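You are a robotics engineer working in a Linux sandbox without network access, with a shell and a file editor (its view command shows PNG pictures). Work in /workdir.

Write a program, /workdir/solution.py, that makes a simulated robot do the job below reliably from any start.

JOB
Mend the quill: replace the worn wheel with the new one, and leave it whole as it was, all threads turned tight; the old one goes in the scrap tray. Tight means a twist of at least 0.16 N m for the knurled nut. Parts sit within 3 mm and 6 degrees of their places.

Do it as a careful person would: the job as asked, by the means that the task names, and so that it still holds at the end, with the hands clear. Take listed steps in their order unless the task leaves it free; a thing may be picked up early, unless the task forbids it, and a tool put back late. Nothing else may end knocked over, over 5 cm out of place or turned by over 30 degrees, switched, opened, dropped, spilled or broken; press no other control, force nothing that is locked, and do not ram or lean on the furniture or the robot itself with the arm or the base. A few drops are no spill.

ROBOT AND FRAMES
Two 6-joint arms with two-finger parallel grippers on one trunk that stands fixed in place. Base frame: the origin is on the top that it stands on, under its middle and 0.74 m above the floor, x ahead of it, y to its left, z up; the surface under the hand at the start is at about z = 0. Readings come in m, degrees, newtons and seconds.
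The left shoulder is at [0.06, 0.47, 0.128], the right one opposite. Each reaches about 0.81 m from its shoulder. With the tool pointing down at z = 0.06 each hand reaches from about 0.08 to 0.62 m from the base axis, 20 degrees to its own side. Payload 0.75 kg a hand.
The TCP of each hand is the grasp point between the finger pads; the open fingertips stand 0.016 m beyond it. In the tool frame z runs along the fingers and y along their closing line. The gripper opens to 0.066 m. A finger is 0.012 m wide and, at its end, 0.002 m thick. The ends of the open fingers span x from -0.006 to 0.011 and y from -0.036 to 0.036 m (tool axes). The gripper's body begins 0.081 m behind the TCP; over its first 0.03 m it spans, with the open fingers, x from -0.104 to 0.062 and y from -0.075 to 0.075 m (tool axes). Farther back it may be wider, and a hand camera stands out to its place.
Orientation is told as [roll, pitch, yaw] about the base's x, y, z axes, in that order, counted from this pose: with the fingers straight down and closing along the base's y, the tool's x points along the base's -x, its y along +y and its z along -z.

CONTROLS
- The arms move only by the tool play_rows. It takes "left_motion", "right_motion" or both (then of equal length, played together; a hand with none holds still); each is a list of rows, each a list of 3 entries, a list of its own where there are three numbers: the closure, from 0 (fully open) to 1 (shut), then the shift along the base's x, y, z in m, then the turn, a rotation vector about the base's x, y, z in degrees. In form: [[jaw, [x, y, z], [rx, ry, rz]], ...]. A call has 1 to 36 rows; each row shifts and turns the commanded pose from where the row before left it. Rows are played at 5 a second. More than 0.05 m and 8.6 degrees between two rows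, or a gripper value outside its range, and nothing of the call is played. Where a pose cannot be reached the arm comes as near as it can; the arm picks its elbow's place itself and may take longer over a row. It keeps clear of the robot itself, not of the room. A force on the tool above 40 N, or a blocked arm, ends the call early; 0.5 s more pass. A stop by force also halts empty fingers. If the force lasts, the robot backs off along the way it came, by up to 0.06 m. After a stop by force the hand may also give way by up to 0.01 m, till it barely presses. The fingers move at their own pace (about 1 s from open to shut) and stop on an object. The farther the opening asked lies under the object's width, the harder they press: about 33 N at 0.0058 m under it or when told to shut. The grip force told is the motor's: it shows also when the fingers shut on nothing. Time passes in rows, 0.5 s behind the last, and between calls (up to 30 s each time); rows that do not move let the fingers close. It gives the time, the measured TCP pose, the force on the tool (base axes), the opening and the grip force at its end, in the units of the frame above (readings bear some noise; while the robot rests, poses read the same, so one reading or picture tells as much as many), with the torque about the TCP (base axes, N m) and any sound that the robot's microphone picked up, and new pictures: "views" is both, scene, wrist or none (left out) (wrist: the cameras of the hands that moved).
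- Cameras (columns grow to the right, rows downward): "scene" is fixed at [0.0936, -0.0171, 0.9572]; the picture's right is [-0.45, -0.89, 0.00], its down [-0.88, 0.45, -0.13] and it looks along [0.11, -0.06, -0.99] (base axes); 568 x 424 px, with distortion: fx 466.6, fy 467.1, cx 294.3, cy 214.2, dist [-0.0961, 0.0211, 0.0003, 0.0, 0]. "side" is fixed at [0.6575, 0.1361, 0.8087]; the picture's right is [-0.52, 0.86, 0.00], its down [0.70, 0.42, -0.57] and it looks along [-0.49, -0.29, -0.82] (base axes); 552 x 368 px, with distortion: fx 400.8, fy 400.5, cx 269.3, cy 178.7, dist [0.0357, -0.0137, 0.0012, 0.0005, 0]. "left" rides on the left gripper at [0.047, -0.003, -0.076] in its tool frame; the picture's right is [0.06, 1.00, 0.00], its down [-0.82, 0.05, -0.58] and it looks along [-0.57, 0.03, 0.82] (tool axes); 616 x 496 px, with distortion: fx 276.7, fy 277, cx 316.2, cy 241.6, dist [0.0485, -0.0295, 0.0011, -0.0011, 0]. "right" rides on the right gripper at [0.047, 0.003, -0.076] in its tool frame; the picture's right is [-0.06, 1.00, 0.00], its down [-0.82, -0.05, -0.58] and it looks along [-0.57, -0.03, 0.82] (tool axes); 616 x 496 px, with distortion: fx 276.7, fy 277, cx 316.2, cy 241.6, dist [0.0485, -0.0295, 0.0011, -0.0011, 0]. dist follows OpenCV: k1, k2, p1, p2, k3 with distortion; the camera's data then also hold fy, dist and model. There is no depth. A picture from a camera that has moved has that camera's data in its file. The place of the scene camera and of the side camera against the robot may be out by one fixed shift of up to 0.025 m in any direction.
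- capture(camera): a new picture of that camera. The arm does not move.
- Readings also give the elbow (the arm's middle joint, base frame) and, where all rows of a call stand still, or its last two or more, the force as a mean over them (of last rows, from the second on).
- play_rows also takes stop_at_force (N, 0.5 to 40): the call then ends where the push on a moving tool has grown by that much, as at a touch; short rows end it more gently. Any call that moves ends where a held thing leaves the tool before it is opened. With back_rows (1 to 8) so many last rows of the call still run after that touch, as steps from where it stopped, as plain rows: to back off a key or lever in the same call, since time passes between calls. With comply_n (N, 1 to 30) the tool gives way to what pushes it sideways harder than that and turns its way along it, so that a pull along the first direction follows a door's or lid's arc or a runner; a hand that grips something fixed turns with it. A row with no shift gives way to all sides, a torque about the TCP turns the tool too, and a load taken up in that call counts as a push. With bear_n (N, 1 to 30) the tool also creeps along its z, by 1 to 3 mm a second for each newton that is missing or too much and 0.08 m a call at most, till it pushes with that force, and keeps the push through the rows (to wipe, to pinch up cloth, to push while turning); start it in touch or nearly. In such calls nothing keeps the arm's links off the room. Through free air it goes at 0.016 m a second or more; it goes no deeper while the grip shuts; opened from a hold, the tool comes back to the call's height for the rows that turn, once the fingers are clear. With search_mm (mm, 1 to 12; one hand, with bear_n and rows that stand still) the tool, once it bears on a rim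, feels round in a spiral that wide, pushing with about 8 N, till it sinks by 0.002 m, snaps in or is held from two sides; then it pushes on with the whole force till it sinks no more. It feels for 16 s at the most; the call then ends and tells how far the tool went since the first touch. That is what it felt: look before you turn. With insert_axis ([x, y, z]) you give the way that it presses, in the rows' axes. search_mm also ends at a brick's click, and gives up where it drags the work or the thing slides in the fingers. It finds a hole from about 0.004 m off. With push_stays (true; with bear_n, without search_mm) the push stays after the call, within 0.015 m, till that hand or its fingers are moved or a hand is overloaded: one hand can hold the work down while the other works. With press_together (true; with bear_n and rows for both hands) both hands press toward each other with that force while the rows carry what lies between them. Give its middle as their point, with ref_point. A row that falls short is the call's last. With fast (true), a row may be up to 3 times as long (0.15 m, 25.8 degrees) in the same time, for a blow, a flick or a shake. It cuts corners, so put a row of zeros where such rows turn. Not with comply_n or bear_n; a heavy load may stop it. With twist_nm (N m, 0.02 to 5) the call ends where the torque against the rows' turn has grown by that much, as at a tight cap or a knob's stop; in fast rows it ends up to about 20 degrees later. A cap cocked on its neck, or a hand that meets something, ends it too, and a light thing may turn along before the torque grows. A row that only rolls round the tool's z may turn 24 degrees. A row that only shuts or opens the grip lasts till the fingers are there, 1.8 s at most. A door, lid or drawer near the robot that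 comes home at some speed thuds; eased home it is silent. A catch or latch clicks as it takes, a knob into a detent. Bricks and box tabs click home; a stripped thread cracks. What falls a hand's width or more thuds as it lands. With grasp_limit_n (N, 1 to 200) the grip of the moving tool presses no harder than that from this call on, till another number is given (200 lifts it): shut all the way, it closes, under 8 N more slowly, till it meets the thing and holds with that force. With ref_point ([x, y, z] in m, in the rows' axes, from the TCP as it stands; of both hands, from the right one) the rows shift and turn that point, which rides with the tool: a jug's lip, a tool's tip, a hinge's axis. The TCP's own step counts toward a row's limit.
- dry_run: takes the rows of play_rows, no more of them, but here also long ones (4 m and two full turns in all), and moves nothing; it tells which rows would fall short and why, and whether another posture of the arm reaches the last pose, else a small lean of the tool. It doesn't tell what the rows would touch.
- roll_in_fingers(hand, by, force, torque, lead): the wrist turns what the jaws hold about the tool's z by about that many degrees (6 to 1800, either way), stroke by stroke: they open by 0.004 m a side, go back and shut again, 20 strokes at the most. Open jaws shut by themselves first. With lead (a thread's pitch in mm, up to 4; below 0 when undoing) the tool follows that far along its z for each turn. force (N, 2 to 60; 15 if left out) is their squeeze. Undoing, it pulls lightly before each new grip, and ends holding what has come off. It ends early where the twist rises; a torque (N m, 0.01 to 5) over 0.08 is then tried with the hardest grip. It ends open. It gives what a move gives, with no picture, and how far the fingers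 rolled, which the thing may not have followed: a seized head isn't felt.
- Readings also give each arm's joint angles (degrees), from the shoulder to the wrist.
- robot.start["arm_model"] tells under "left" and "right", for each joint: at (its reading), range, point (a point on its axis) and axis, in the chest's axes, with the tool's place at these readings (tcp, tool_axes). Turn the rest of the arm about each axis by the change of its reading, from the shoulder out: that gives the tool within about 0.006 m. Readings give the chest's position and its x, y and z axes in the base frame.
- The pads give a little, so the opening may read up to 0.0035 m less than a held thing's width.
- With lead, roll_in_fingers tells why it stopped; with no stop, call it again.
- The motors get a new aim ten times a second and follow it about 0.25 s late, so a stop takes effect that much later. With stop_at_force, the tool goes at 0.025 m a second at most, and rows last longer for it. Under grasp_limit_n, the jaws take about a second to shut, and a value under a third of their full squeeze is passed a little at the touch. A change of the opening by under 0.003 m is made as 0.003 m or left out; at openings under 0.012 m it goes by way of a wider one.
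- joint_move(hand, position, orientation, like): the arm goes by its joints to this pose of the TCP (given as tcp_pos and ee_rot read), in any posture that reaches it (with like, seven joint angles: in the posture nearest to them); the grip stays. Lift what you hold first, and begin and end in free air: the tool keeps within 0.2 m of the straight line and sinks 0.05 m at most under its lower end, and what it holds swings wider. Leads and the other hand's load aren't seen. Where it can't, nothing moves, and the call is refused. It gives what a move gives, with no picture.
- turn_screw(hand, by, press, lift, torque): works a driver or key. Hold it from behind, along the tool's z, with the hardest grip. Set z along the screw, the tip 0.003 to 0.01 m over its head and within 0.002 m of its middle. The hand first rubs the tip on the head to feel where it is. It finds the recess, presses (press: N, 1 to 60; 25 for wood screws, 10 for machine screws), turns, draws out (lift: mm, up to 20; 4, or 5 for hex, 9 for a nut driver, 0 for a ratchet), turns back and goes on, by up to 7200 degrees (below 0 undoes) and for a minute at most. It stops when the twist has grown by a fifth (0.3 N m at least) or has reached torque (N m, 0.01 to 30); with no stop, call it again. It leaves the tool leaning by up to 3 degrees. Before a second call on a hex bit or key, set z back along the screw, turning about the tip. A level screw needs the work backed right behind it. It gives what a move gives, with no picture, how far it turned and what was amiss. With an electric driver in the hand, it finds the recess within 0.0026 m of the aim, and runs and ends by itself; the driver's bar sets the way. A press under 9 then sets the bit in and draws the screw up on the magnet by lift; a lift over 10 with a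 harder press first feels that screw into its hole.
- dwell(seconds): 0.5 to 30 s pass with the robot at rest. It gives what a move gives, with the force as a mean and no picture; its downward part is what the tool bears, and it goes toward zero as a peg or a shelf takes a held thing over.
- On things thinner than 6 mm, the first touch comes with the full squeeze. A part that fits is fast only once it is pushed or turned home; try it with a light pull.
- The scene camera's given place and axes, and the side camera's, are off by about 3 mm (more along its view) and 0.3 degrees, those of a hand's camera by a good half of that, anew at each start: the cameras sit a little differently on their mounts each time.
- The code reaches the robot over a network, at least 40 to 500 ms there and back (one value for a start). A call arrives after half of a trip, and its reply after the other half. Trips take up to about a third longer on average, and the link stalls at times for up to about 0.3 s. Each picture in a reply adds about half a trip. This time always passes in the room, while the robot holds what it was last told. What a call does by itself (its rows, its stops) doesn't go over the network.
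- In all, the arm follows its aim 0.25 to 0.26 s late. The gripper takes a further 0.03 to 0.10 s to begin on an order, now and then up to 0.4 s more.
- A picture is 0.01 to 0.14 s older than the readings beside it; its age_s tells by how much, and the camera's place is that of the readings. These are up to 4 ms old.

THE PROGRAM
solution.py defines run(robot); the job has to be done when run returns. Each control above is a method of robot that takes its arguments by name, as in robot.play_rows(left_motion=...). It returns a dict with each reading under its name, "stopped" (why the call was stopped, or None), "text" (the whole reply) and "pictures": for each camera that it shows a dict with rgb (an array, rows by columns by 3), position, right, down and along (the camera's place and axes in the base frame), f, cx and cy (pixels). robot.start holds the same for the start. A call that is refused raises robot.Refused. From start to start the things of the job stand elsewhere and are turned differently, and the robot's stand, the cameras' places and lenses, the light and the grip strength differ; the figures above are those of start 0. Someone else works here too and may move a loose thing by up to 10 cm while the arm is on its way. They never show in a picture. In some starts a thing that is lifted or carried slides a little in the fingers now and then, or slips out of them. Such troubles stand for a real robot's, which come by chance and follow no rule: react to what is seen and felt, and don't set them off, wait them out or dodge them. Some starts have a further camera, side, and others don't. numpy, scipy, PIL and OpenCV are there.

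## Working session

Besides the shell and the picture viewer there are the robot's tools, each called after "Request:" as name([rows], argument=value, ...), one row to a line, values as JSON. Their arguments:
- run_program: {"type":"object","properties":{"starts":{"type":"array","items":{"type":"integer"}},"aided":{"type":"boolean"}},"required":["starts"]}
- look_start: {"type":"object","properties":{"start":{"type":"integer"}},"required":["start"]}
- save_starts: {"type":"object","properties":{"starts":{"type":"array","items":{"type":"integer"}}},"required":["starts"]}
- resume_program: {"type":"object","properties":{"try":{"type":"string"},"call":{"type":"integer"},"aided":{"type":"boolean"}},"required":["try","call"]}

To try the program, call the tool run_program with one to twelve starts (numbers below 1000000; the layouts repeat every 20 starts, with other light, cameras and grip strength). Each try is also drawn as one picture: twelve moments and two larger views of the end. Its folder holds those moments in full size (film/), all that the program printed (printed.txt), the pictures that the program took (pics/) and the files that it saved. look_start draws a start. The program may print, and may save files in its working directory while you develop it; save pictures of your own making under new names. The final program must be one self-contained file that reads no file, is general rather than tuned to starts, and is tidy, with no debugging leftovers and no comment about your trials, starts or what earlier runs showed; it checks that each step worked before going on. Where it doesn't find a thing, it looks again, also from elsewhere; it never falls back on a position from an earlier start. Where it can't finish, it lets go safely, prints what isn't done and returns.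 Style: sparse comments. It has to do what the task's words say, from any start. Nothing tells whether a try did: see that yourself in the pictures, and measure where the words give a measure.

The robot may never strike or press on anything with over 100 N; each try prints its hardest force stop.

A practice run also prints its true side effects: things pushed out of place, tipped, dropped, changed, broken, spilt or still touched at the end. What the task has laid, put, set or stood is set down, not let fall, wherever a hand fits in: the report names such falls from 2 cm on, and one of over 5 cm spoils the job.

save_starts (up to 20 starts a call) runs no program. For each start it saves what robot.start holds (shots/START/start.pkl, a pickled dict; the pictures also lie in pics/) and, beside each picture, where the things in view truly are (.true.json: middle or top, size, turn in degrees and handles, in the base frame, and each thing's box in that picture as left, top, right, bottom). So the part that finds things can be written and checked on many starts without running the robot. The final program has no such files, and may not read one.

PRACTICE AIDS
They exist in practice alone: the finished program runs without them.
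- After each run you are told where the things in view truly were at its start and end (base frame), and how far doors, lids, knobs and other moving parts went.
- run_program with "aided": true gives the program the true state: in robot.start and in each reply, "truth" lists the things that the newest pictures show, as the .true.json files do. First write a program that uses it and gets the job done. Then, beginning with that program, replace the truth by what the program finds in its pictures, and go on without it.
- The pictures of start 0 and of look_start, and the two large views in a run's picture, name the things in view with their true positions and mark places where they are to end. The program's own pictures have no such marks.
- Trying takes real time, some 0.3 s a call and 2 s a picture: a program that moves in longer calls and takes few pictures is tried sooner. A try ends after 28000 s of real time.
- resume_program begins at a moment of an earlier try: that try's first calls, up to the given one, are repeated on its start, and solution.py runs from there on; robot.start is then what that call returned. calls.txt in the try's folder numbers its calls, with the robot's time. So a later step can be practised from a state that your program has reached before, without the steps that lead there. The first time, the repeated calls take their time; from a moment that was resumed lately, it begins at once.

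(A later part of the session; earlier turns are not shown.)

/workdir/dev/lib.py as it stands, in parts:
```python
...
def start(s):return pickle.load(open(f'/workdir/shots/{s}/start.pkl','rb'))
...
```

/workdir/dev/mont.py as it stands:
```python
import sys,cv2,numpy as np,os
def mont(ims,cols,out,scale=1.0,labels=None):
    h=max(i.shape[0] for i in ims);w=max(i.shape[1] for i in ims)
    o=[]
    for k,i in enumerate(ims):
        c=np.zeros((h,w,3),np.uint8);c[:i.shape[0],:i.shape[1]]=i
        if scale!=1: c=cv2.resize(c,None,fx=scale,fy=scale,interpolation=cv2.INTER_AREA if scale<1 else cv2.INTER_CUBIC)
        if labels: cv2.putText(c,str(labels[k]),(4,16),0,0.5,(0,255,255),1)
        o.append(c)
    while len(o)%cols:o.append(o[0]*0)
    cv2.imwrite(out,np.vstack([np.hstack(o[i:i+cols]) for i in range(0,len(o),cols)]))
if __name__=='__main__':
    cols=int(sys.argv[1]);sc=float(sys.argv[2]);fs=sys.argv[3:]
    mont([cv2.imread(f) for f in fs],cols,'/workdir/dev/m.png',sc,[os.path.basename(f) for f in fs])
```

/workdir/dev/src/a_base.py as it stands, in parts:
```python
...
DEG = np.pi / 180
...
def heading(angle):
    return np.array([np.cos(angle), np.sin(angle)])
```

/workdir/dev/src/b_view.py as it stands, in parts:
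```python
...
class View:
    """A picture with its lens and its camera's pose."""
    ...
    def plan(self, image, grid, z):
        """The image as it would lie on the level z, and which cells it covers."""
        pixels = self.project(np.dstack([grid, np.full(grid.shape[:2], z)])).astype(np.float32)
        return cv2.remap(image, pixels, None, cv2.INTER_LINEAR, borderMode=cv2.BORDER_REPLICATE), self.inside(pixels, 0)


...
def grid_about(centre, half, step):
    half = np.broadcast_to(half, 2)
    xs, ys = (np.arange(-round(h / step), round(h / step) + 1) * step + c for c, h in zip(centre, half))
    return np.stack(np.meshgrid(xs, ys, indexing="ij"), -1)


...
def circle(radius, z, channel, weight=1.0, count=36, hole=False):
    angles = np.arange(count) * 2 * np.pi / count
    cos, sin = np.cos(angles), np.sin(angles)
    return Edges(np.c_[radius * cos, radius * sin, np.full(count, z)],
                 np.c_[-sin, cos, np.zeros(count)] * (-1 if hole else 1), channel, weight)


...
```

```bash
cd /workdir && cat dev/src/c_quill.py dev/src/d_arm.py
```

```text
# ---------------------------------------------------------------- the quill

PLATE_TOP, STUD_TOP = 0.008, 0.1325
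PLATE_HALF, BOLT_AT = np.array([0.05, 0.065]), np.array([0.04, 0.055])
LABEL = (-0.0477, -0.0361, 0.0309)
BODY = [(0.032, 0.008, 0.016), (0.027, 0.016, 0.048), (0.019, 0.048, 0.076), (0.011, 0.076, 0.118)]


def plate_edges():
    edges = rectangle(*LABEL, PLATE_TOP, 7, "light")
    edges += rectangle(-PLATE_HALF[0], *PLATE_HALF, PLATE_TOP, 10, "cool", 0.1)
    for signs in itertools.product((-1, 1), repeat=2):
        corners = [(*(BOLT_AT * signs + 0.0079 * heading(k * np.pi / 3)), 0.0126) for k in range(7)]
        edges += polyline(corners, 3, "light")
    return edges


PLATE = plate_edges()


def find_plate(view, centre, half, yaws, scales=(1.0,), count=1):
    """The likeliest places of the base plate as (score, xy, yaw), best first."""
    step = 0.002
    grid = grid_about(centre, np.add(half, 0.1), step)
    light, shown = view.plan(np.sqrt(view.channel("light")), grid, PLATE_TOP)
    warmth, _ = view.plan(cv2.GaussianBlur(view.channel("warmth"), (0, 0), 1), grid, PLATE_TOP)
    light, warmth = (np.where(shown, image, image[shown].mean() if shown.any() else 0) for image in (light, warmth))
    spots = light - cv2.blur(light, (13, 13))
    cells = grid_about((0, 0), 0.1, step)
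    scores, choices = [], list(itertools.product(yaws, scales))
    for yaw, scale in choices:
        local = cells @ spin(UP * yaw)[:2, :2] / scale
        beyond = (np.abs(local) - PLATE_HALF).max(2)
        bolts = norm(np.abs(local) - BOLT_AT, axis=2) < 0.007
        label = (local[..., 0] > LABEL[0]) & (local[..., 0] < LABEL[1]) & (np.abs(local[..., 1]) < LABEL[2])
        drawn = np.float32(0.6 * (beyond > 0) + bolts + 0.7 * label)
        used = (beyond < 0.014) & (norm(local, axis=2) > 0.034)
        scores.append(correlation(warmth, beyond > 0, used) + correlation(spots, drawn - cv2.blur(drawn, (13, 13)), used))
    scores, middle = np.array(scores), grid[50:-50, 50:-50]
    best = scores.max(0)
    return [(best[cell], middle[cell], choices[scores[(slice(None), *cell)].argmax()][0]) for cell in peaks(best, count, 25)]


def correlation(image, template, used):
    """The normalised correlation of the template's used cells at each place of the image."""
    image, mask = np.float32(image - image.mean()), np.float32(used)
    template = np.float32((template - template[used].mean()) * used)
    total, squares = (cv2.matchTemplate(layer, mask, cv2.TM_CCORR) for layer in (image, image * image))
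    spread = np.maximum(squares - total ** 2 / mask.sum(), 0) + 0.02 * image.var() * mask.sum() + 1e-9
    return cv2.matchTemplate(image, template, cv2.TM_CCORR) / np.sqrt(spread * (template ** 2).sum())


# ---------------------------------------------------------------- the arms

JOINTS = [0, 1, 3, 4, 5, 6]
SLACK = np.array([0.2, 1.0, 0.45, 0.12, 0.2, 0.2]) * DEG
JITTER = np.array([0.07, 0.15, 0.12, 0.06, 0.08, 0.08]) * DEG
OFFSET_SIGMA = np.r_[[3 * DEG] * 6, 0.015, 0.015, 0.004]
DRIFT_SIGMA = np.r_[[0.001] * 3, [0.15 * DEG] * 3]
NOISE_SIGMA = np.r_[[0.0002] * 3, [0.04 * DEG] * 3]
FINGER = np.array([[0.01216, 0.0408, 0], [0.00914, 0.033, 0.0161], [-0.00123, 0.033, 0.0161], [-0.0059, 0.033, -0.0117]])
FULL_OPENING, TIP = 0.066, 0.016


class Arm:
    """One arm. Poses are true ones: the readings corrected by what the hand camera has seen of the quill."""

    def __init__(self, robot, side):
        self.robot, self.side = robot, side
        model = robot.start["arm_model"][side]
        chest = np.array(robot.start["chest position"])
        self.axes = [np.divide(model["axis"][j], norm(model["axis"][j])) for j in JOINTS]
        self.pivots = np.array(model["point"])[JOINTS] + chest
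        self.rest = np.array(model["at"])[JOINTS] * DEG
        self.limits = np.array(model["range"])[JOINTS] * DEG
        self.tool = frame(Rotation.from_matrix(np.transpose(model["tool_axes"])).as_matrix(), model["tcp"] + chest)
        self.offsets, self.sightings, self.drift = np.zeros(9), [], []
        self.lag, self.jaw, self.aimed = np.zeros(6), 0.0, -UP
        self.note(robot.start)
        self.mount = inv(self.read) @ View(robot.start["pictures"][side]).pose

    def note(self, reply):
        def value(name):
            return np.array(reply[f"{self.side}_{name}"], float)

        self.joints = value("joint angles")[JOINTS] * DEG
        self.read = frame(Rotation.from_euler("xyz", value("ee_rot"), degrees=True).as_matrix() @ DOWNWARD, value("tcp_pos"))
        self.opening, self.force, self.torque = float(value("opening")), value("force"), value("wrist_torque")
        self.reply = reply

    def chain(self, joints):
        """The tool's pose and Jacobian at these joint angles."""
        carried, axes, pivots = np.eye(4), [], []
        for axis, pivot, angle in zip(self.axes, self.pivots, joints - self.rest):
            axes.append(carried[:3, :3] @ axis)
            pivots.append(apply(carried, pivot))
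            turn = cv2.Rodrigues(axis * angle)[0]
            carried = carried @ frame(turn, pivot - turn @ pivot)
        pose = carried @ self.tool
        return pose, np.c_[np.cross(axes, pose[:3, 3] - np.array(pivots)), axes].T

    def modelled(self, joints, read):
        pose = self.chain(joints + self.offsets[:6])[0] @ inv(self.chain(joints)[0]) @ read
        pose[:3, 3] += self.offsets[6:]
        return pose

    @staticmethod
    def kinship(a, b):
        step = gap(a, b)
        return np.exp(-0.5 * (norm(step[:3]) / 0.07) ** 2 - 0.5 * (norm(step[3:]) / 0.8) ** 2)

    @property
    def pose(self):
        drift = sum((self.kinship(self.read, read) * share for read, share in self.drift), np.zeros(6))
        return nudged(self.modelled(self.joints, self.read), drift)

    def learn(self, seen, information):
        """Take in a sighting of the tool's true pose: fit the joints' offsets, and what is left as a local drift."""
        self.sightings.append((self.joints, self.read, seen, inv(information + np.eye(6)) + np.diag(NOISE_SIGMA ** 2)))
        reads = [sighting[1] for sighting in self.sightings]
        spread = np.kron([[self.kinship(a, b) for a in reads] for b in reads], np.diag(DRIFT_SIGMA ** 2))
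        for k, sighting in enumerate(self.sightings):
            spread[6 * k:6 * k + 6, 6 * k:6 * k + 6] += sighting[3]
        weights, prior = inv(spread), np.diag(OFFSET_SIGMA ** -2)

        def misses():
            return np.concatenate([gap(self.modelled(joints, read), true) for joints, read, true, _ in self.sightings])

        for _ in range(3):
            slopes = np.vstack([np.c_[self.chain(s[0] + self.offsets[:6])[1], np.eye(6, 3)] for s in self.sightings])
            self.offsets = self.offsets + np.linalg.solve(slopes.T @ weights @ slopes + prior,
                                                          slopes.T @ weights @ misses() - prior @ self.offsets)
        self.drift = list(zip(reads, (weights @ misses()).reshape(-1, 6) * DRIFT_SIGMA ** 2))

    def solve(self, target, joints):
        """Joint angles near the given ones for a true pose, and by how much they miss it."""
        goal = self.chain(self.joints + self.offsets[:6])[0]
        goal = nudged(goal, gap(self.pose, target))
        scale = np.r_[1, 1, 1, 0.2, 0.2, 0.2]
        for _ in range(25):
            pose, jacobian = self.chain(joints + self.offsets[:6])
            miss, jacobian = gap(pose, goal) * scale, jacobian * scale[:, None]
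            if norm(miss) < 2e-5:
                break
            change = np.linalg.solve(jacobian.T @ jacobian + 1e-5 * np.eye(6), jacobian.T @ miss)
            joints = np.clip(joints + change / max(1, np.abs(change).max() / 0.3), *(self.limits + [4 * DEG, -4 * DEG]).T)
        return joints, norm(miss)

    def call(self, name, **arguments):
        self.note(getattr(self.robot, name)(**arguments))
        return self.reply

    def send(self, steps, **options):
        """Play steps of the commanded pose, and keep track of the axis that the wrist rolls about."""
        for first in range(0, len(steps), 36):
            some = steps[first:first + 36]
            rows = [[self.jaw, step[:3].tolist(), (step[3:] / DEG).tolist()] for step in some]
            if self.call("play_rows", **{f"{self.side}_motion": rows}, **options)["stopped"]:
                self.lag = np.zeros(6)
                return False
            for step in some:
                self.aimed = spin(step[3:]) @ self.aimed
        return True

    def play(self, aims, rest=0, **options):
        """Lead the motors' aim through these joint angles."""
        poses = [self.chain(aim)[0] for aim in [self.joints + self.lag, *aims]]
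        steps = []
        for step in map(gap, poses, poses[1:]):
            parts = int(max(norm(step[:3]) / 0.049, norm(step[3:]) / (8.4 * DEG))) + 1
            steps += [step / parts] * parts
        if not self.send(steps + [np.zeros(6)] * rest, **options):
            return False
        self.lag = np.clip(aims[-1] - self.joints, -SLACK, SLACK)
        return True

    def relax(self):
        self.play([self.joints])

    def roll(self, angle, pace=23 * DEG, rise=0.0, **options):
        """Turn the last joint alone, counter-clockwise from above for a positive angle."""
        count = int(abs(angle) / pace) + 1
        return self.send([np.r_[UP * rise, -self.aimed * angle] / count] * count, **options)

    def move(self, target, pace=0.03, **options):
        """Go straight to a pose, with each joint's aim ahead by what its friction holds back."""
        start = self.pose
        step = gap(start, target)
        count = int(max(norm(step[:3]) / pace, norm(step[3:]) / (8 * DEG))) + 1
        joints, lag, aims = self.joints, self.lag, []
        for share in np.arange(1, count + 1) / count:
            after = self.solve(nudged(start, step * share), joints)[0]
            lag = lag + (np.sign(after - joints) * SLACK - lag) * np.minimum(np.abs(after - joints) * count / (0.3 * DEG), 1)
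            joints = after
            aims.append(joints + lag)
        return self.play(aims, **options)

    def settle(self, target, across=0.0005, along=0.001, tilt=0.4 * DEG, tries=8):
        """Work the tool onto a nearby pose, each time with the few joints that bring it nearest."""
        allowed = np.r_[across, across, along, tilt, tilt, 3 * tilt]
        for _ in range(tries):
            miss = gap(self.pose, target) / allowed
            if max(norm(miss[:2]), abs(miss[2]), norm(miss[3:5]), abs(miss[5])) < 1:
                return True
            jacobian = self.chain(self.joints + self.offsets[:6])[1] / allowed[:, None]
            options = []
            for used in map(np.array, itertools.product((False, True), repeat=6)):
                if used.any():
                    change, some = np.zeros(6), jacobian[:, used]
                    change[used] = np.linalg.solve(some.T @ some + np.eye(used.sum()) / (2 * DEG) ** 2, some.T @ miss)
                    options.append((norm(miss - jacobian @ change) ** 2 + ((some * JITTER[used]) ** 2).sum() * 0.5, change))
            change = min(options, key=lambda option: option[0])[1]
            self.play([self.joints + change + np.sign(change) * SLACK], rest=1)
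        return False

    def grip(self, width, **options):
        self.jaw = float(np.clip(1 - width / FULL_OPENING, 0, 1))
        self.call("play_rows", **{f"{self.side}_motion": [[self.jaw, [0, 0, 0], [0, 0, 0]]] * 2}, **options)
        return self.opening

    def look(self):
        """A picture from the hand camera at its true place."""
        reply = self.call("play_rows", **{f"{self.side}_motion": [[self.jaw, [0, 0, 0], [0, 0, 0]]]}, views="wrist")
        view = View(reply["pictures"][self.side])
        view.pose = self.pose @ self.mount
        return view

    def find_fingers(self, view):
        """Correct the camera's place on the hand by the outline of the open fingers."""
        edges = polyline(FINGER[::-1] * [1, -1, 1], 8, "dark") + polyline(FINGER, 8, "dark")
        tool = view.pose @ inv(self.mount)
        found, share, _ = fit_edges(view, edges, tool, np.r_[[0.003] * 3, 0, 0, 0], [14, 8, 4, 2, 2])
        if share > 0.75:
            self.mount = inv(found) @ view.pose
            view.pose = tool @ self.mount
        return share > 0.75
```

```bash
cd /workdir && cat dev/exp_common.py dev/e3.py dev/lib.py; ls dev runs
```

```text
import pickle,time
np.set_printoptions(suppress=True,linewidth=200,legacy="1.25")
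def fmt(g):return np.r_[g[:3]*1000,g[3:]/DEG].round(2)
SHOTS=[]
def snap(arm,tag,**kw):
    v=arm.look();SHOTS.append(dict(tag=tag,pic=arm.reply['pictures'][arm.side],cam=v.pose.copy(),pose=arm.pose,mount=arm.mount.copy(),opening=arm.opening,truth=arm.reply.get('truth'),**kw));return v
def tell(arm,tag,Q):
    r=arm.reply
    print(tag,'t',r['time_s'],'pos',((arm.pose[:3,3]-Q[:3,3])*1000).round(1),'F',arm.force,'T',arm.torque,'open',arm.opening,r[arm.side+'_finger_force'],'stop',r['stopped'],{k:v for k,v in r.items() if not k.startswith(('left','right','chest','time_s','stopped','text','pictures','truth'))})
def sight(arm,Q,coarse=False,stack=3,tag='sight',held=None):
    v=snap(arm,tag,Q=Q);P=Q
    if coarse:
        yaw=np.arctan2(Q[1,0],Q[0,0])
        print('fingers',arm.find_fingers(v),(arm.mount[:3,3]*1000).round(2))
        (a,b,c),=find_plate(v,Q[:2,3],0.07,yaw+np.r_[-9:10:3]*DEG,(0.94,1,1.06));P=frame(spin(UP*c),[*b,0])
    e=PLATE+circle(0.0051,STUD_TOP,'light',1,24)
    e=e[~behind(v.pose[:3,3],apply(P,e.points),P,BODY+[(.029,.076,.108),(.021,.108,.118),(.017,.118,.131)][:stack])]
    if held is not None:e=e[~behind(v.pose[:3,3],apply(P,e.points),frame(place=arm.pose[:3,3]),[(held+.002,-.03,0)])]
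    if coarse:P=fit_edges(v,e[e.points[:,2]<.1],P,np.r_[[.02]*3,[.1]*3],[6,4,3])[0]
    pose=arm.pose
    P,share,info=fit_edges(v,e,P,np.r_[[.01]*3,[.05]*3],[10,6,4,3,2,2] if len(arm.sightings)<3 else [3,2,2],pivot=(P@inv(Q)@pose)[:3,3])
    seen=Q@inv(P)@pose
    before=gap(pose,seen)
    if share>.6:arm.learn(seen,info)
    SHOTS[-1].update(cam=arm.pose@arm.mount,pose=arm.pose,mount=arm.mount.copy())
    print(tag,'share %.2f'%share,(seen[:3,3]-Q[:3,3]).round(4),'surprise',fmt(before))
def begin(robot):
    L,R=Arm(robot,'left'),Arm(robot,'right')
    v=View(robot.start['pictures']['scene'])
    (a,b,c),=find_plate(v,(0.3,0),(0.22,0.35),np.arange(0,360,6)*DEG)
    Q=frame(spin(UP*c),[*b,0]);print(a,b,c)
    R.move(hand_pose((0.22,-0.35),0.28,0))
    L.move(hand_pose(b+[0,.02],0.24,0));sight(L,Q,True)
    for d,z in[((0,.08),.2),((-.06,0),.2),((0,0),.17)]:
        L.move(hand_pose(b+d,z,0));sight(L,Q)
    return L,R,Q,b
def go(arm,xy,z,yaw=0,fine=True,pace=.03):
    T=hand_pose(xy,z,yaw);arm.move(T,pace)
    if fine:arm.settle(T)
def run(robot):
    try:main(robot)
    finally:pickle.dump(SHOTS,open('shots.pkl','wb'))
def yaw_of(arm):return np.arctan2(-arm.pose[1,0],-arm.pose[0,0])
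def main(robot):
    L,R,Q,b=begin(robot)
    for a in(-140,70,140,-70):
        L.roll(a*DEG);sight(L,Q,tag='yaw')
    pickle.dump((L.sightings,L.mount,robot.start['arm_model'],L.offsets),open('cal.pkl','wb'))
    L.grip(.046)
    go(L,b,.155);go(L,b,.139,pace=.01);sight(L,Q);L.relax()
    L.roll(-150*DEG)
    for k in range(10):
        z=.139+k*.00124
        L.settle(hand_pose(b,z,yaw_of(L)),.001,.0015,.7*DEG);L.relax()
        L.grip(0)
        if k==0:
            for i in range(5):L.roll(8*DEG);tell(L,'  first',Q)
            L.roll(220*DEG)
        else:L.roll(260*DEG,rise=.001)
        if k==9:break
        L.grip(.042)
        L.roll(-260*DEG)
    y=yaw_of(L);go(L,b,.175,y,False,.01);tell(L,'lifted',Q);L.roll(-y);snap(L,'nut held',Q=Q)
    def put(xy,z,name,w):
        go(L,xy,.18,0,False);go(L,xy,z+.02,0);snap(L,name+' held low');go(L,xy,z-.001,0,False,.007);tell(L,'down',Q);L.grip(w)
        snap(L,name+' around');go(L,xy,z+.03,0,False);snap(L,name+' near');go(L,xy,.11,0,False);snap(L,name+' mid');go(L,xy,.18,0,False);snap(L,name+' far')
    toward=(L.pivots[0][:2]-b);toward/=norm(toward)
    put(b+[-.11,.12],.0195,'nut',.05)
    go(L,b,.17,0,False);sight(L,Q,stack=2,tag='flange on');L.grip(.052);go(L,b,.14,pace=.01);go(L,b,.126,pace=.01);sight(L,Q,stack=2,tag='flange around')
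    L.grip(0);tell(L,'flange grip',Q);go(L,b,.14,0,False,.004);tell(L,'flange up',Q);go(L,b,.17,0,False,.006);snap(L,'flange held',Q=Q)
    put(b+[-.05,.17],.018,'flange',.058)
    L.grip(.066);go(L,b,.17,0,False);sight(L,Q,stack=1,tag='worn on');go(L,b,.135,pace=.01);sight(L,Q,stack=1,tag='worn on');go(L,b,.106,pace=.01);sight(L,Q,stack=1,tag='worn around')
    L.grip(0);tell(L,'worn grip',Q)
    for z in(.12,.135,.15,.175):go(L,b,z,0,False,.005);tell(L,'worn up',Q)
    snap(L,'worn held',Q=Q)
    put(b+[-.14,-.03],.03,'worn',.066)
    for z in(.2,.17,.15):go(L,b,z,0,False);sight(L,Q,stack=0,tag='bare')
    L.move(frame(spin([0,-40*DEG,0])@DOWNWARD,[b[0]-.055,b[1],.14]));snap(L,'bare side',Q=Q)
    L.move(hand_pose(b,.2,0))
    w=[t['centre'] for t in robot.start['truth'] if t['name']=='new wheel'][0];q=[t['centre'] for t in robot.start['truth'] if t['name']=='knurled nut'][0]
    w=np.subtract(w,q)[:2]+b
    go(L,w,.18,0,False);snap(L,'new far');go(L,w,.11,0,False);snap(L,'new mid');go(L,w,.06,0,False);snap(L,'new near')
    go(L,(.22,.35),.28,0,False)
    SHOTS.append(dict(tag='scene',pic=robot.capture(camera='scene')['pictures']['scene']))
import glob,pickle,json,os,sys,time
for _f in sorted(glob.glob('/workdir/dev/src/*.py')): exec(compile(open(_f).read(),_f,'exec'))
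sys.path.insert(0,'/workdir/dev')
from mont import mont
np.set_printoptions(suppress=True,linewidth=200)
def start(s):return pickle.load(open(f'/workdir/shots/{s}/start.pkl','rb'))
def truth(s):
    seen={}
    for f in glob.glob(f'/workdir/shots/{s}/pics/*.true.json'):
        for x in json.load(open(f))['things']: seen[x['name']]=np.array(x.get('centre',x.get('top')))
    return seen
def draw(view,pts,half=110,zoom=3,centre=None,gamma=.8):
    uv=view.project(pts);c=(uv.mean(0) if centre is None else view.project(centre)).round()
    im=cv2.getRectSubPix(np.uint8(255*(view.rgb[...,::-1]/255)**gamma),(2*half+1,2*half+1),tuple(c))
    im=cv2.resize(im,None,fx=zoom,fy=zoom,interpolation=cv2.INTER_CUBIC)
    for u in uv:cv2.circle(im,tuple(((u-c+half+.5)*zoom-.5).round().astype(int).tolist()),1,(0,0,255),-1)
    return im
dev:
003_start5.pkl
003_start5.png
003_start8.pkl
003_start8.png
build.sh
d0.pkl
d1.pkl
e1.py
e2.py
e3.py
exp_common.py
geo.py
lib.py
m.png
m2.png
m_scene0.png
m_scene1.png
mont.py
src
t1.py
t2.py
t3.py
t4.py
t5.py
t6.py
t7.py
t8.py
t9.py

runs:
002_start8
003_start5
003_start8
004_start4
005_start4
006_start4
007_start4
007_start6
007_start7
```

```bash
cd /workdir && cat dev/mont.py; cat dev/t9.py; cat runs/007_start4/printed.txt | head -60; cat shots/4/pics/000_scene.true.json | head -100
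```

```text
import sys,cv2,numpy as np,os
def mont(ims,cols,out,scale=1.0,labels=None):
    h=max(i.shape[0] for i in ims);w=max(i.shape[1] for i in ims)
    o=[]
    for k,i in enumerate(ims):
        c=np.zeros((h,w,3),np.uint8);c[:i.shape[0],:i.shape[1]]=i
        if scale!=1: c=cv2.resize(c,None,fx=scale,fy=scale,interpolation=cv2.INTER_AREA if scale<1 else cv2.INTER_CUBIC)
        if labels: cv2.putText(c,str(labels[k]),(4,16),0,0.5,(0,255,255),1)
        o.append(c)
    while len(o)%cols:o.append(o[0]*0)
    cv2.imwrite(out,np.vstack([np.hstack(o[i:i+cols]) for i in range(0,len(o),cols)]))
if __name__=='__main__':
    cols=int(sys.argv[1]);sc=float(sys.argv[2]);fs=sys.argv[3:]
    mont([cv2.imread(f) for f in fs],cols,'/workdir/dev/m.png',sc,[os.path.basename(f) for f in fs])
from lib import *
from scipy.optimize import least_squares
for s in(4,6,7):
    S,mount,am,off=pickle.load(open(f'../runs/007_start{s}/cal.pkl','rb'))
    class Rb:start=start(s)
    A=Arm(Rb,'left')
    def res(x):
        A.offsets=x[:9];o=[]
        for q,read,seen,cov in S:
            P=A.modelled(q,read);P=P@frame(spin([x[12],x[13],0]),x[9:12]*[1,1,0])
            o+=list(np.linalg.cholesky(inv(cov+np.diag(np.r_[[.0004]*3,[.05*DEG]*3]**2))).T@gap(P,seen))
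        return np.r_[o,x[:9]/OFFSET_SIGMA,x[9:12]/.005,x[12:]/.01]
    r=least_squares(res,np.r_[off,np.zeros(5)],x_scale=1e-3);print(s,(r.x[:9]/np.r_[[DEG]*6,[.001]*3]).round(2),'mount',(r.x[9:12]*1e3).round(2),(r.x[12:]/DEG).round(2),r.cost,(mount[:3,3]*1e3).round(1))
S=pickle.load(open('../runs/007_start6/shots.pkl','rb'))
print([s['tag'] for s in S])
tags=['nut held','nut near','nut mid','flange on','flange held','flange near','flange mid','worn on','worn held','worn near','worn mid','bare','bare side','new mid','new near']
mont([[s for s in S if s['tag']==t][-1]['pic']['rgb'][0:330,150:480,::-1] for t in tags],5,'m.png',1.15,tags)
1.328033 [0.322 0.046] 0.0
fingers True [ 47.36  -3.18 -76.95]
sight share 0.96 [0.0115 0.0213 0.2379] surprise [11.52  1.5   2.44  4.03 -1.68  1.21]
sight share 0.98 [0.001  0.0842 0.198 ] surprise [ 1.18  2.18 -1.03 -0.1   0.11  0.07]
sight share 0.98 [-0.0632 -0.0024  0.1991] surprise [-1.86 -2.31 -0.83  0.15 -0.19  0.14]
sight share 0.98 [0.0019 0.0014 0.1677] surprise [ 0.91 -0.67 -0.82  0.05  0.04  0.03]
yaw share 0.96 [0.0047 0.0001 0.1685] surprise [ 2.15 -0.2  -0.94  0.06  0.09  0.04]
yaw share 0.96 [ 0.0054 -0.001   0.1675] surprise [ 0.24  0.81  0.01 -0.16  0.04 -0.17]
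yaw share 0.94 [ 0.0054 -0.001   0.1663] surprise [ 0.86 -1.24  0.21  0.19  0.08  0.25]
yaw share 0.98 [ 0.0042 -0.0027  0.1662] surprise [-0.01  0.16  0.03  0.01 -0.01  0.04]
sight share 0.90 [ 0.0009 -0.0003  0.1396] surprise [ 0.01  0.04 -0.37 -0.    0.01  0.04]
  first t 45.7 pos [  0.8   0.4 139.2] F [-5.8  9.8 -0.1] T [-0.08  0.   -0.3 ] open 0.0312 32.5 stop None {}
  first t 46.5 pos [  1.    0.8 139.2] F [0.  2.5 6. ] T [ 0.07 -0.05 -0.37] open 0.0308 32.9 stop None {}
  first t 47.3 pos [  0.9   0.9 139.3] F [-1.6  3.6  6.4] T [-0.09 -0.06 -0.27] open 0.0308 33.1 stop None {}
  first t 48.0 pos [  0.4   1.1 139. ] F [-1.4  2.9  5.6] T [-0.09 -0.1  -0.14] open 0.0308 33.4 stop None {}
  first t 49.0 pos [  0.3   1.2 139.1] F [ 1.1 -0.5  9.6] T [ 0.26  0.17 -0.08] open 0.0308 32.4 stop None {}
lifted t 148.4 pos [  1.3  -0.7 178. ] F [-8.4 11.7 -6. ] T [-0.16 -0.17  0.07] open 0.0304 32.4 stop None {}
down t 164.6 pos [-110.2  119.8   20.2] F [ 0.3 -2.  14.2] T [ 0.4   0.15 -0.13] open 0.0304 33.5 stop None {}
flange on share 0.91 [-0.0001 -0.0036  0.1662] surprise [-0.23 -0.04  0.31 -0.03 -0.14  0.05]
flange around share 0.81 [ 0.0001 -0.0001  0.1265] surprise [-0.13 -0.08 -0.21  0.01 -0.01  0.01]
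flange grip t 190.3 pos [  0.8  -0.5 126.9] F [-5.2  8.6 -0.6] T [-0.17 -0.17  0.01] open 0.039 32.8 stop None {}
flange up t 191.7 pos [ -0.3  -1.  138.6] F [-1.3  2.1 -7.1] T [-0.23 -0.08  0.01] open 0.039 32.9 stop None {}
down t 205.9 pos [-50.9 170.4  18.6] F [ 0.4  0.8 18.4] T [ 0.27  0.36 -0.02] open 0.039 32.8 stop None {}
worn on share 0.86 [-0.0008 -0.0037  0.168 ] surprise [-0.65 -0.02  0.15 -0.04 -0.23  0.02]
worn on share 0.78 [-0.0007 -0.0006  0.1345] surprise [-0.67 -0.42 -0.15  0.12 -0.31  0.02]
worn around share 0.67 [0.0026 0.0005 0.1059] surprise [ 2.42  0.81 -1.18 -0.32  1.31  0.08]
worn grip t 234.8 pos [  0.6  -0.3 106.9] F [-3.6  3.   0.5] T [0.04 0.   0.  ] open 0.0554 32.8 stop None {}
worn up t 236.0 pos [  0.7  -0.4 115.7] F [-0.4  2.6 -7.9] T [-0.25 -0.09  0.  ] open 0.0554 32.5 stop None {}
worn up t 237.4 pos [  0.3  -0.4 132.1] F [ 0.5  0.5 -9.1] T [-0.18 -0.16  0.06] open 0.0554 33.0 stop None {}
worn up t 238.8 pos [ -1.   -2.5 154.8] F [ 0.8 -2.1 -7.7] T [-0.12 -0.16  0.  ] open 0.0554 32.4 stop None {}
worn up t 240.4 pos [  0.8  -2.1 179.3] F [ 0.1 -0.1 -8.7] T [-0.21 -0.12  0.02] open 0.0554 32.3 stop None {}
down t 248.8 pos [-140.   -29.3   32.2] F [ 1.8 -2.8 12.6] T [ 0.13  0.12 -0.04] open 0.0554 33.1 stop None {}
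bare share 0.86 [ 0.0029 -0.0056  0.2057] surprise [ 0.67 -1.45 -0.06  0.41  0.24 -0.02]
bare share 0.82 [0.0005 0.0012 0.1665] surprise [-0.31  0.86 -0.2  -0.34 -0.17 -0.01]
bare share 0.82 [0.0004 0.0007 0.1498] surprise [-0.36  0.26 -0.01 -0.08 -0.13 -0.06]
{"time_s": 0.0, "things": [{"name": "new wheel", "centre": [0.368, 0.286, 0.016], "size": [0.056, 0.056, 0.032], "yaw": 178.0, "tilt": 0, "foot_top_z": [0.0, 0.032], "box": [219, 115, 249, 146]}, {"name": "wheel flange", "centre": [0.315, 0.05, 0.113], "size": [0.04, 0.04, 0.01], "yaw": -90.0, "tilt": 0, "foot_top_z": [0.108, 0.118], "box": [320, 176, 343, 198]}, {"name": "knurled nut", "centre": [0.315, 0.05, 0.126], "size": [0.032, 0.032, 0.015], "yaw": -90.0, "tilt": 0, "foot_top_z": [0.118, 0.133], "box": [323, 175, 342, 194]}, {"name": "worn wheel", "centre": [0.315, 0.05, 0.092], "size": [0.056, 0.056, 0.032], "yaw": -90.0, "tilt": 0, "foot_top_z": [0.076, 0.108], "box": [315, 173, 348, 206]}, {"name": "scrap tray", "top": [0.305, -0.183, 0.004], "size": [0.136, 0.106], "yaw": -126.0}, {"name": "scrap tray", "centre": [0.305, -0.183, 0.013], "size": [0.15, 0.12, 0.026], "yaw": -126.0, "tilt": 0, "foot_top_z": [0.0, 0.026], "box": [390, 219, 480, 302]}, {"name": "leaflet", "centre": [0.563, -0.033, 0.133], "size": [0.42, 0.193, 0.265], "yaw": -102.0, "tilt": 0, "foot_top_z": [0.0, 0.265], "box": [308, -12, 575, 176]}]}
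```

View /workdir/start0/pics/000_scene.png

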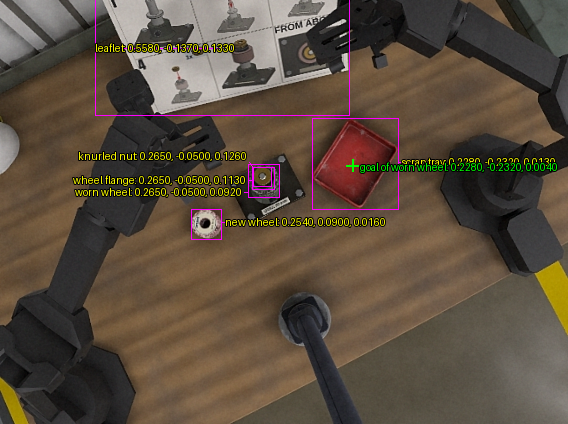

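```bash
cd /workdir/dev && python t9.py
```

```text
4 [ 0.97  0.38  0.07 -3.57  2.18  1.39 13.18 -6.86  3.77] mount [ 1.07  0.16 -0.  ] [ 0.  -0.1] 30.53769108713307 [ 47.4  -3.2 -77. ]
6 [-0.25  0.34 -0.67  1.23  2.09 -3.42 23.36 10.71  3.6 ] mount [ 0.85  0.25 -0.  ] [ 0.   -0.23] 30.494178127080534 [ 45.3  -0.4 -75.1]
7 [ -0.12   0.34  -0.55   0.63  -1.58  -0.16 -16.13  -8.84   3.03] mount [1.17 0.04 0.  ] [ 0.03 -0.48] 28.964383573696235 [ 48.2  -3.3 -77.1]
['sight', 'sight', 'sight', 'sight', 'yaw', 'yaw', 'yaw', 'yaw', 'sight', 'nut held', 'nut held low', 'nut around', 'nut near', 'nut mid', 'nut far', 'flange on', 'flange around', 'flange held', 'flange held low', 'flange around', 'flange near', 'flange mid', 'flange far', 'worn on', 'worn on', 'worn around', 'worn held', 'worn held low', 'worn around', 'worn near', 'worn mid', 'worn far', 'bare', 'bare', 'bare', 'bare side', 'new far', 'new mid', 'new near', 'scene']
```

View /workdir/dev/m.png

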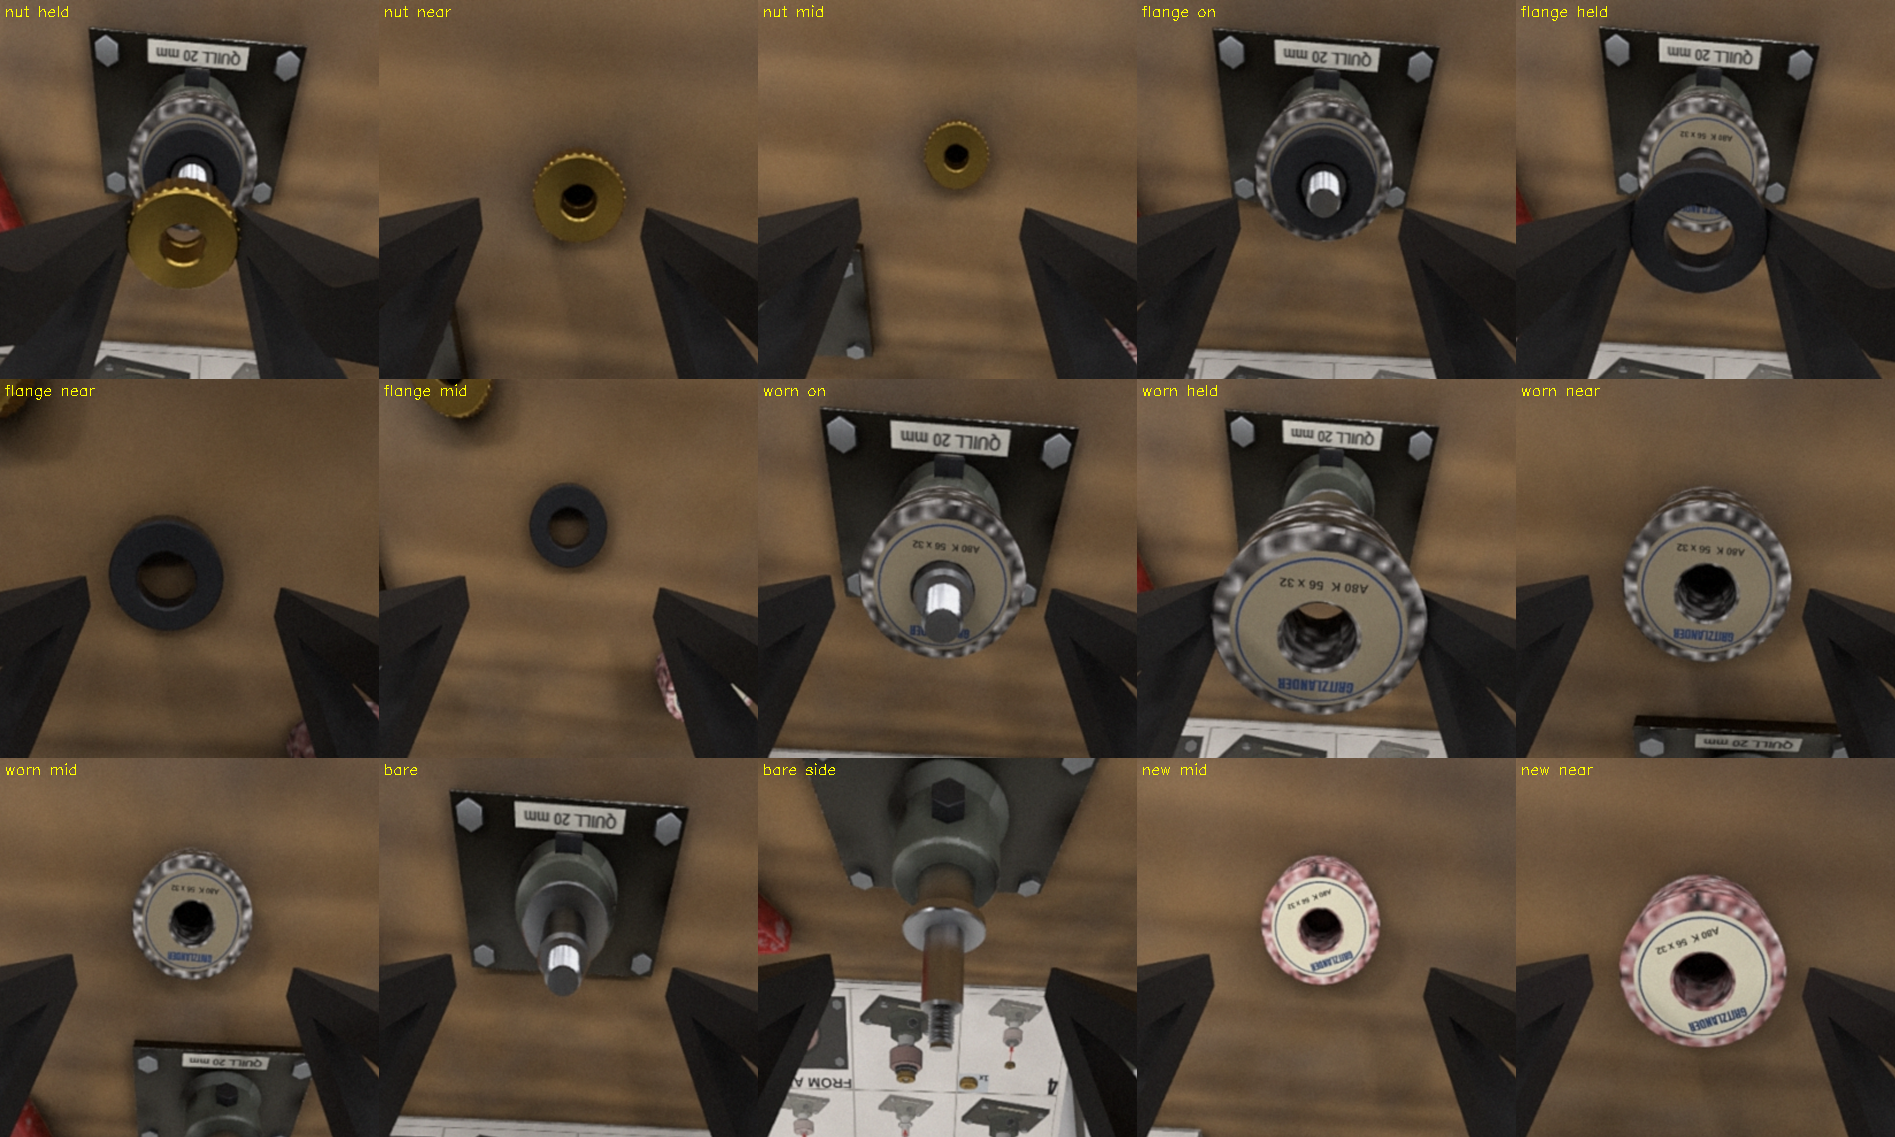

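```bash
cd /workdir/dev && python mont.py 5 0.68 $(for i in $(seq 0 19); do echo ../shots/$i/pics/000_scene.png; done) && python - <<'E'
import pickle,numpy as np
s=pickle.load(open('../shots/4/start.pkl','rb'))
for k in('left','right'):print(s['arm_model'][k]['range'],s['arm_model'][k]['at'],s['arm_model'][k]['axis'])
E
```

```text
[[-175.0, 175.0], [-104.0, 70.0], [0.0, 0.0], [2.0, 178.0], [-175.0, 175.0], [-105.0, 126.0], [-175.0, 175.0]] [50.34, 9.86, 0.01, 65.73, -0.04, 105.0, 50.21] [[0.0, 0.0, -1.0], [0.7698, 0.6383, 0.0], [0.0, 0.0, 0.0], [0.7698, 0.6383, 0.0], [-0.6182, 0.7456, -0.2489], [0.7697, 0.6384, 0.0006], [0.006, -0.0083, 0.9999]]
[[-175.0, 175.0], [-104.0, 70.0], [0.0, 0.0], [2.0, 178.0], [-175.0, 175.0], [-105.0, 126.0], [-175.0, 175.0]] [60.6, 20.86, 0.0, 49.7, 0.03, 110.14, 60.5] [[0.0, 0.0, 1.0], [-0.8712, 0.491, 0.0], [0.0, 0.0, 0.0], [-0.8712, 0.491, 0.0], [0.463, 0.8215, 0.3328], [-0.8713, 0.4908, 0.0005], [-0.0065, -0.0105, -0.9999]]
```

View /workdir/dev/m.png

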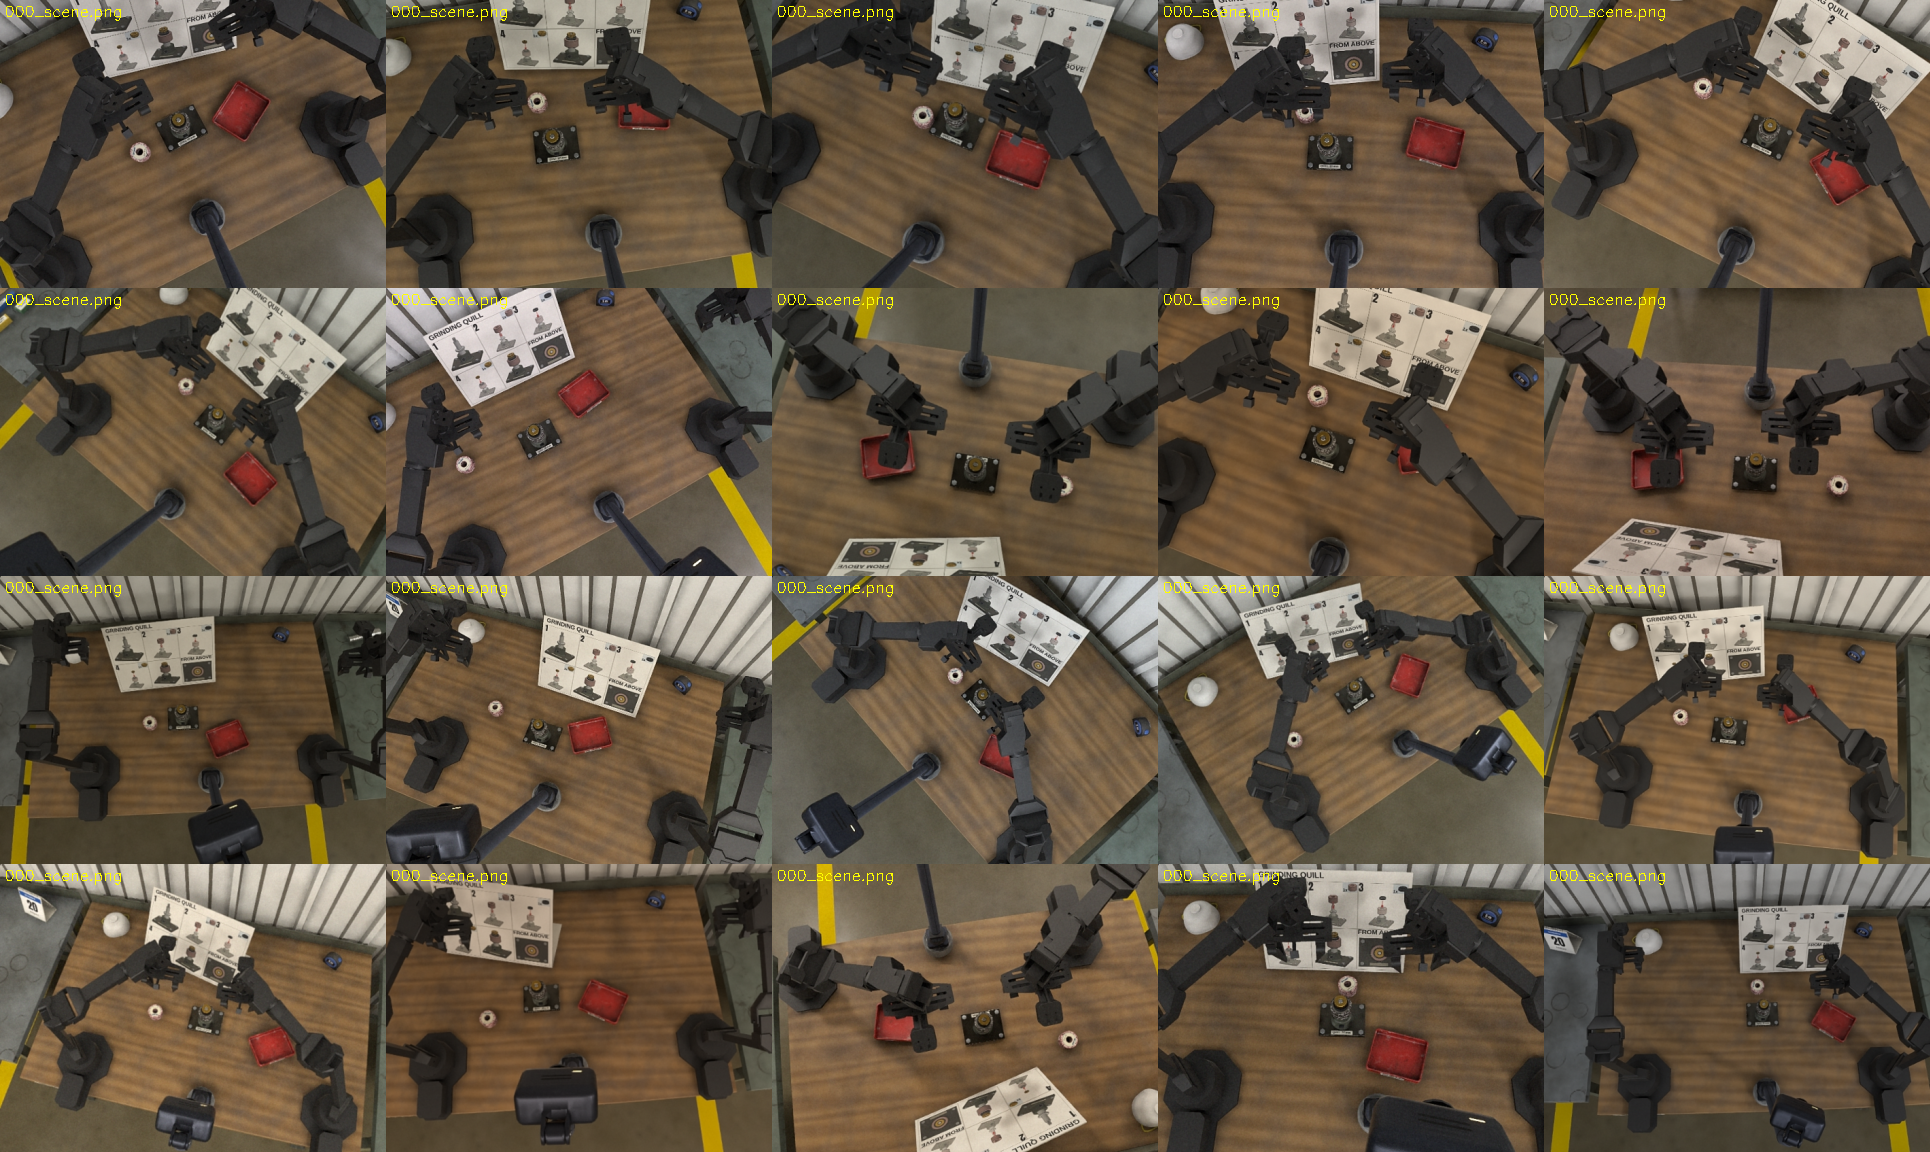

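```bash
cd /workdir/dev && cat > t10.py <<'E'
from lib import *
ims=[];lab=[]
def V(s):
    v=View(s['pic']);v.pose=s['cam'];return v
for st in(4,6):
    S=pickle.load(open(f'../runs/007_start{st}/shots.pkl','rb'))
    Q=S[0]['Q'];g=lambda t,k=-1:[s for s in S if s['tag']==t][k]
    for s,z,c in[(g('sight'),.133,Q[:2,3]),(g('flange around',0),.118,Q[:2,3]),(g('worn on'),.108,Q[:2,3]),(g('new near'),.032,None),(g('nut held'),-.006,None),(g('flange held'),-.008,None),(g('worn held'),.002,None),(g('nut near'),.015,None)]:
        v=V(s)
        if c is None:c=s['pose'][:2,3]
        if 'held' in s['tag']:z+=s['pose'][2,3]
        G=grid_about(c,.03,.00013)
        im,_=v.plan(v.rgb,G,z);im=np.uint8(255*(im[...,::-1]/255)**.7).copy()
        n=im.shape[0]//2
        for r in np.arange(.005,.031,.005):
            for a in np.arange(0,360,15):cv2.circle(im,(int(n+r/.00013*np.cos(a*DEG)+.5),int(n+r/.00013*np.sin(a*DEG)+.5)),1,(0,0,255),-1)
        ims.append(im);lab.append(s['tag'])
mont(ims,4,'m.png',1,lab)
E
python t10.py; python - <<'E'
import sys;sys.path.insert(0,'/workdir/dev')
from lib import *
import json
for s in range(20):
    T={}
    for f in glob.glob(f'/workdir/shots/{s}/pics/*.true.json'):
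        for x in json.load(open(f))['things']:
            if 'centre' in x:T[x['name']]=x
    q=np.array(T['worn wheel']['centre'][:2]);w=np.array(T['new wheel']['centre'][:2]) if 'new wheel' in T else q*np.nan;t=np.array(T['scrap tray']['centre'][:2]) if 'scrap tray' in T else q*np.nan;l=T['leaflet']
    n=heading((l['yaw']+90)*DEG)
    L=np.array([.06,.47]);R=L*[1,-1]
    print(s,q,w,t,'q-L %.3f q-R %.3f w-L %.3f w-R %.3f t-L %.3f t-R %.3f'%tuple(norm(a-b) for a in(q,w,t) for b in(L,R)),'w-q %.3f t-q %.3f'%(norm(w-q),norm(t-q)),'leaf-w %.3f'%((np.array(l['centre'][:2])-w)@n-.0965))
E
```

```text
0 [ 0.265 -0.05 ] [0.254 0.09 ] [ 0.228 -0.232] q-L 0.559 q-R 0.467 w-L 0.427 w-R 0.593 t-L 0.722 t-R 0.291 w-q 0.140 t-q 0.186 leaf-w 0.251
1 [0.265 0.1  ] [0.397 0.139] [ 0.337 -0.171] q-L 0.423 q-R 0.606 w-L 0.472 w-R 0.696 t-L 0.698 t-R 0.408 w-q 0.138 t-q 0.280 leaf-w 0.111
2 [0.315 0.05 ] [0.298 0.144] [ 0.291 -0.139] q-L 0.491 q-R 0.579 w-L 0.404 w-R 0.659 t-L 0.651 t-R 0.404 w-q 0.096 t-q 0.191 leaf-w 0.122
3 [0.265 0.05 ] [0.381 0.127] [ 0.3  -0.25] q-L 0.467 q-R 0.559 w-L 0.470 w-R 0.678 t-L 0.759 t-R 0.326 w-q 0.139 t-q 0.302 leaf-w 0.089
4 [0.315 0.05 ] [0.368 0.286] [ 0.305 -0.183] q-L 0.491 q-R 0.579 w-L 0.359 w-R 0.816 t-L 0.697 t-R 0.377 w-q 0.242 t-q 0.233 leaf-w 0.161
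5 [0.315 0.05 ] [0.361 0.223] [ 0.233 -0.161] q-L 0.491 q-R 0.579 w-L 0.389 w-R 0.756 t-L 0.654 t-R 0.354 w-q 0.179 t-q 0.226 leaf-w 0.171
6 [0.315 0.1  ] [0.35  0.365] [nan nan] q-L 0.449 q-R 0.624 w-L 0.308 w-R 0.884 t-L nan t-R nan w-q 0.267 t-q nan leaf-w 0.190
7 [0.315 0.05 ] [0.316 0.301] [ 0.306 -0.21 ] q-L 0.491 q-R 0.579 w-L 0.307 w-R 0.812 t-L 0.723 t-R 0.358 w-q 0.251 t-q 0.260 leaf-w 0.137
8 [0.265 0.1  ] [0.399 0.175] [ 0.346 -0.15 ] q-L 0.423 q-R 0.606 w-L 0.449 w-R 0.729 t-L 0.683 t-R 0.429 w-q 0.154 t-q 0.263 leaf-w 0.083
9 [0.265 0.   ] [0.291 0.24 ] [ 0.268 -0.289] q-L 0.513 q-R 0.513 w-L 0.326 w-R 0.747 t-L 0.787 t-R 0.276 w-q 0.241 t-q 0.289 leaf-w 0.171
10 [0.265 0.1  ] [0.248 0.239] [nan nan] q-L 0.423 q-R 0.606 w-L 0.298 w-R 0.734 t-L nan t-R nan w-q 0.140 t-q nan leaf-w 0.159Traceback (most recent call last):
  File "<stdin>", line 9, in <module>
KeyError: 'leaflet'
```

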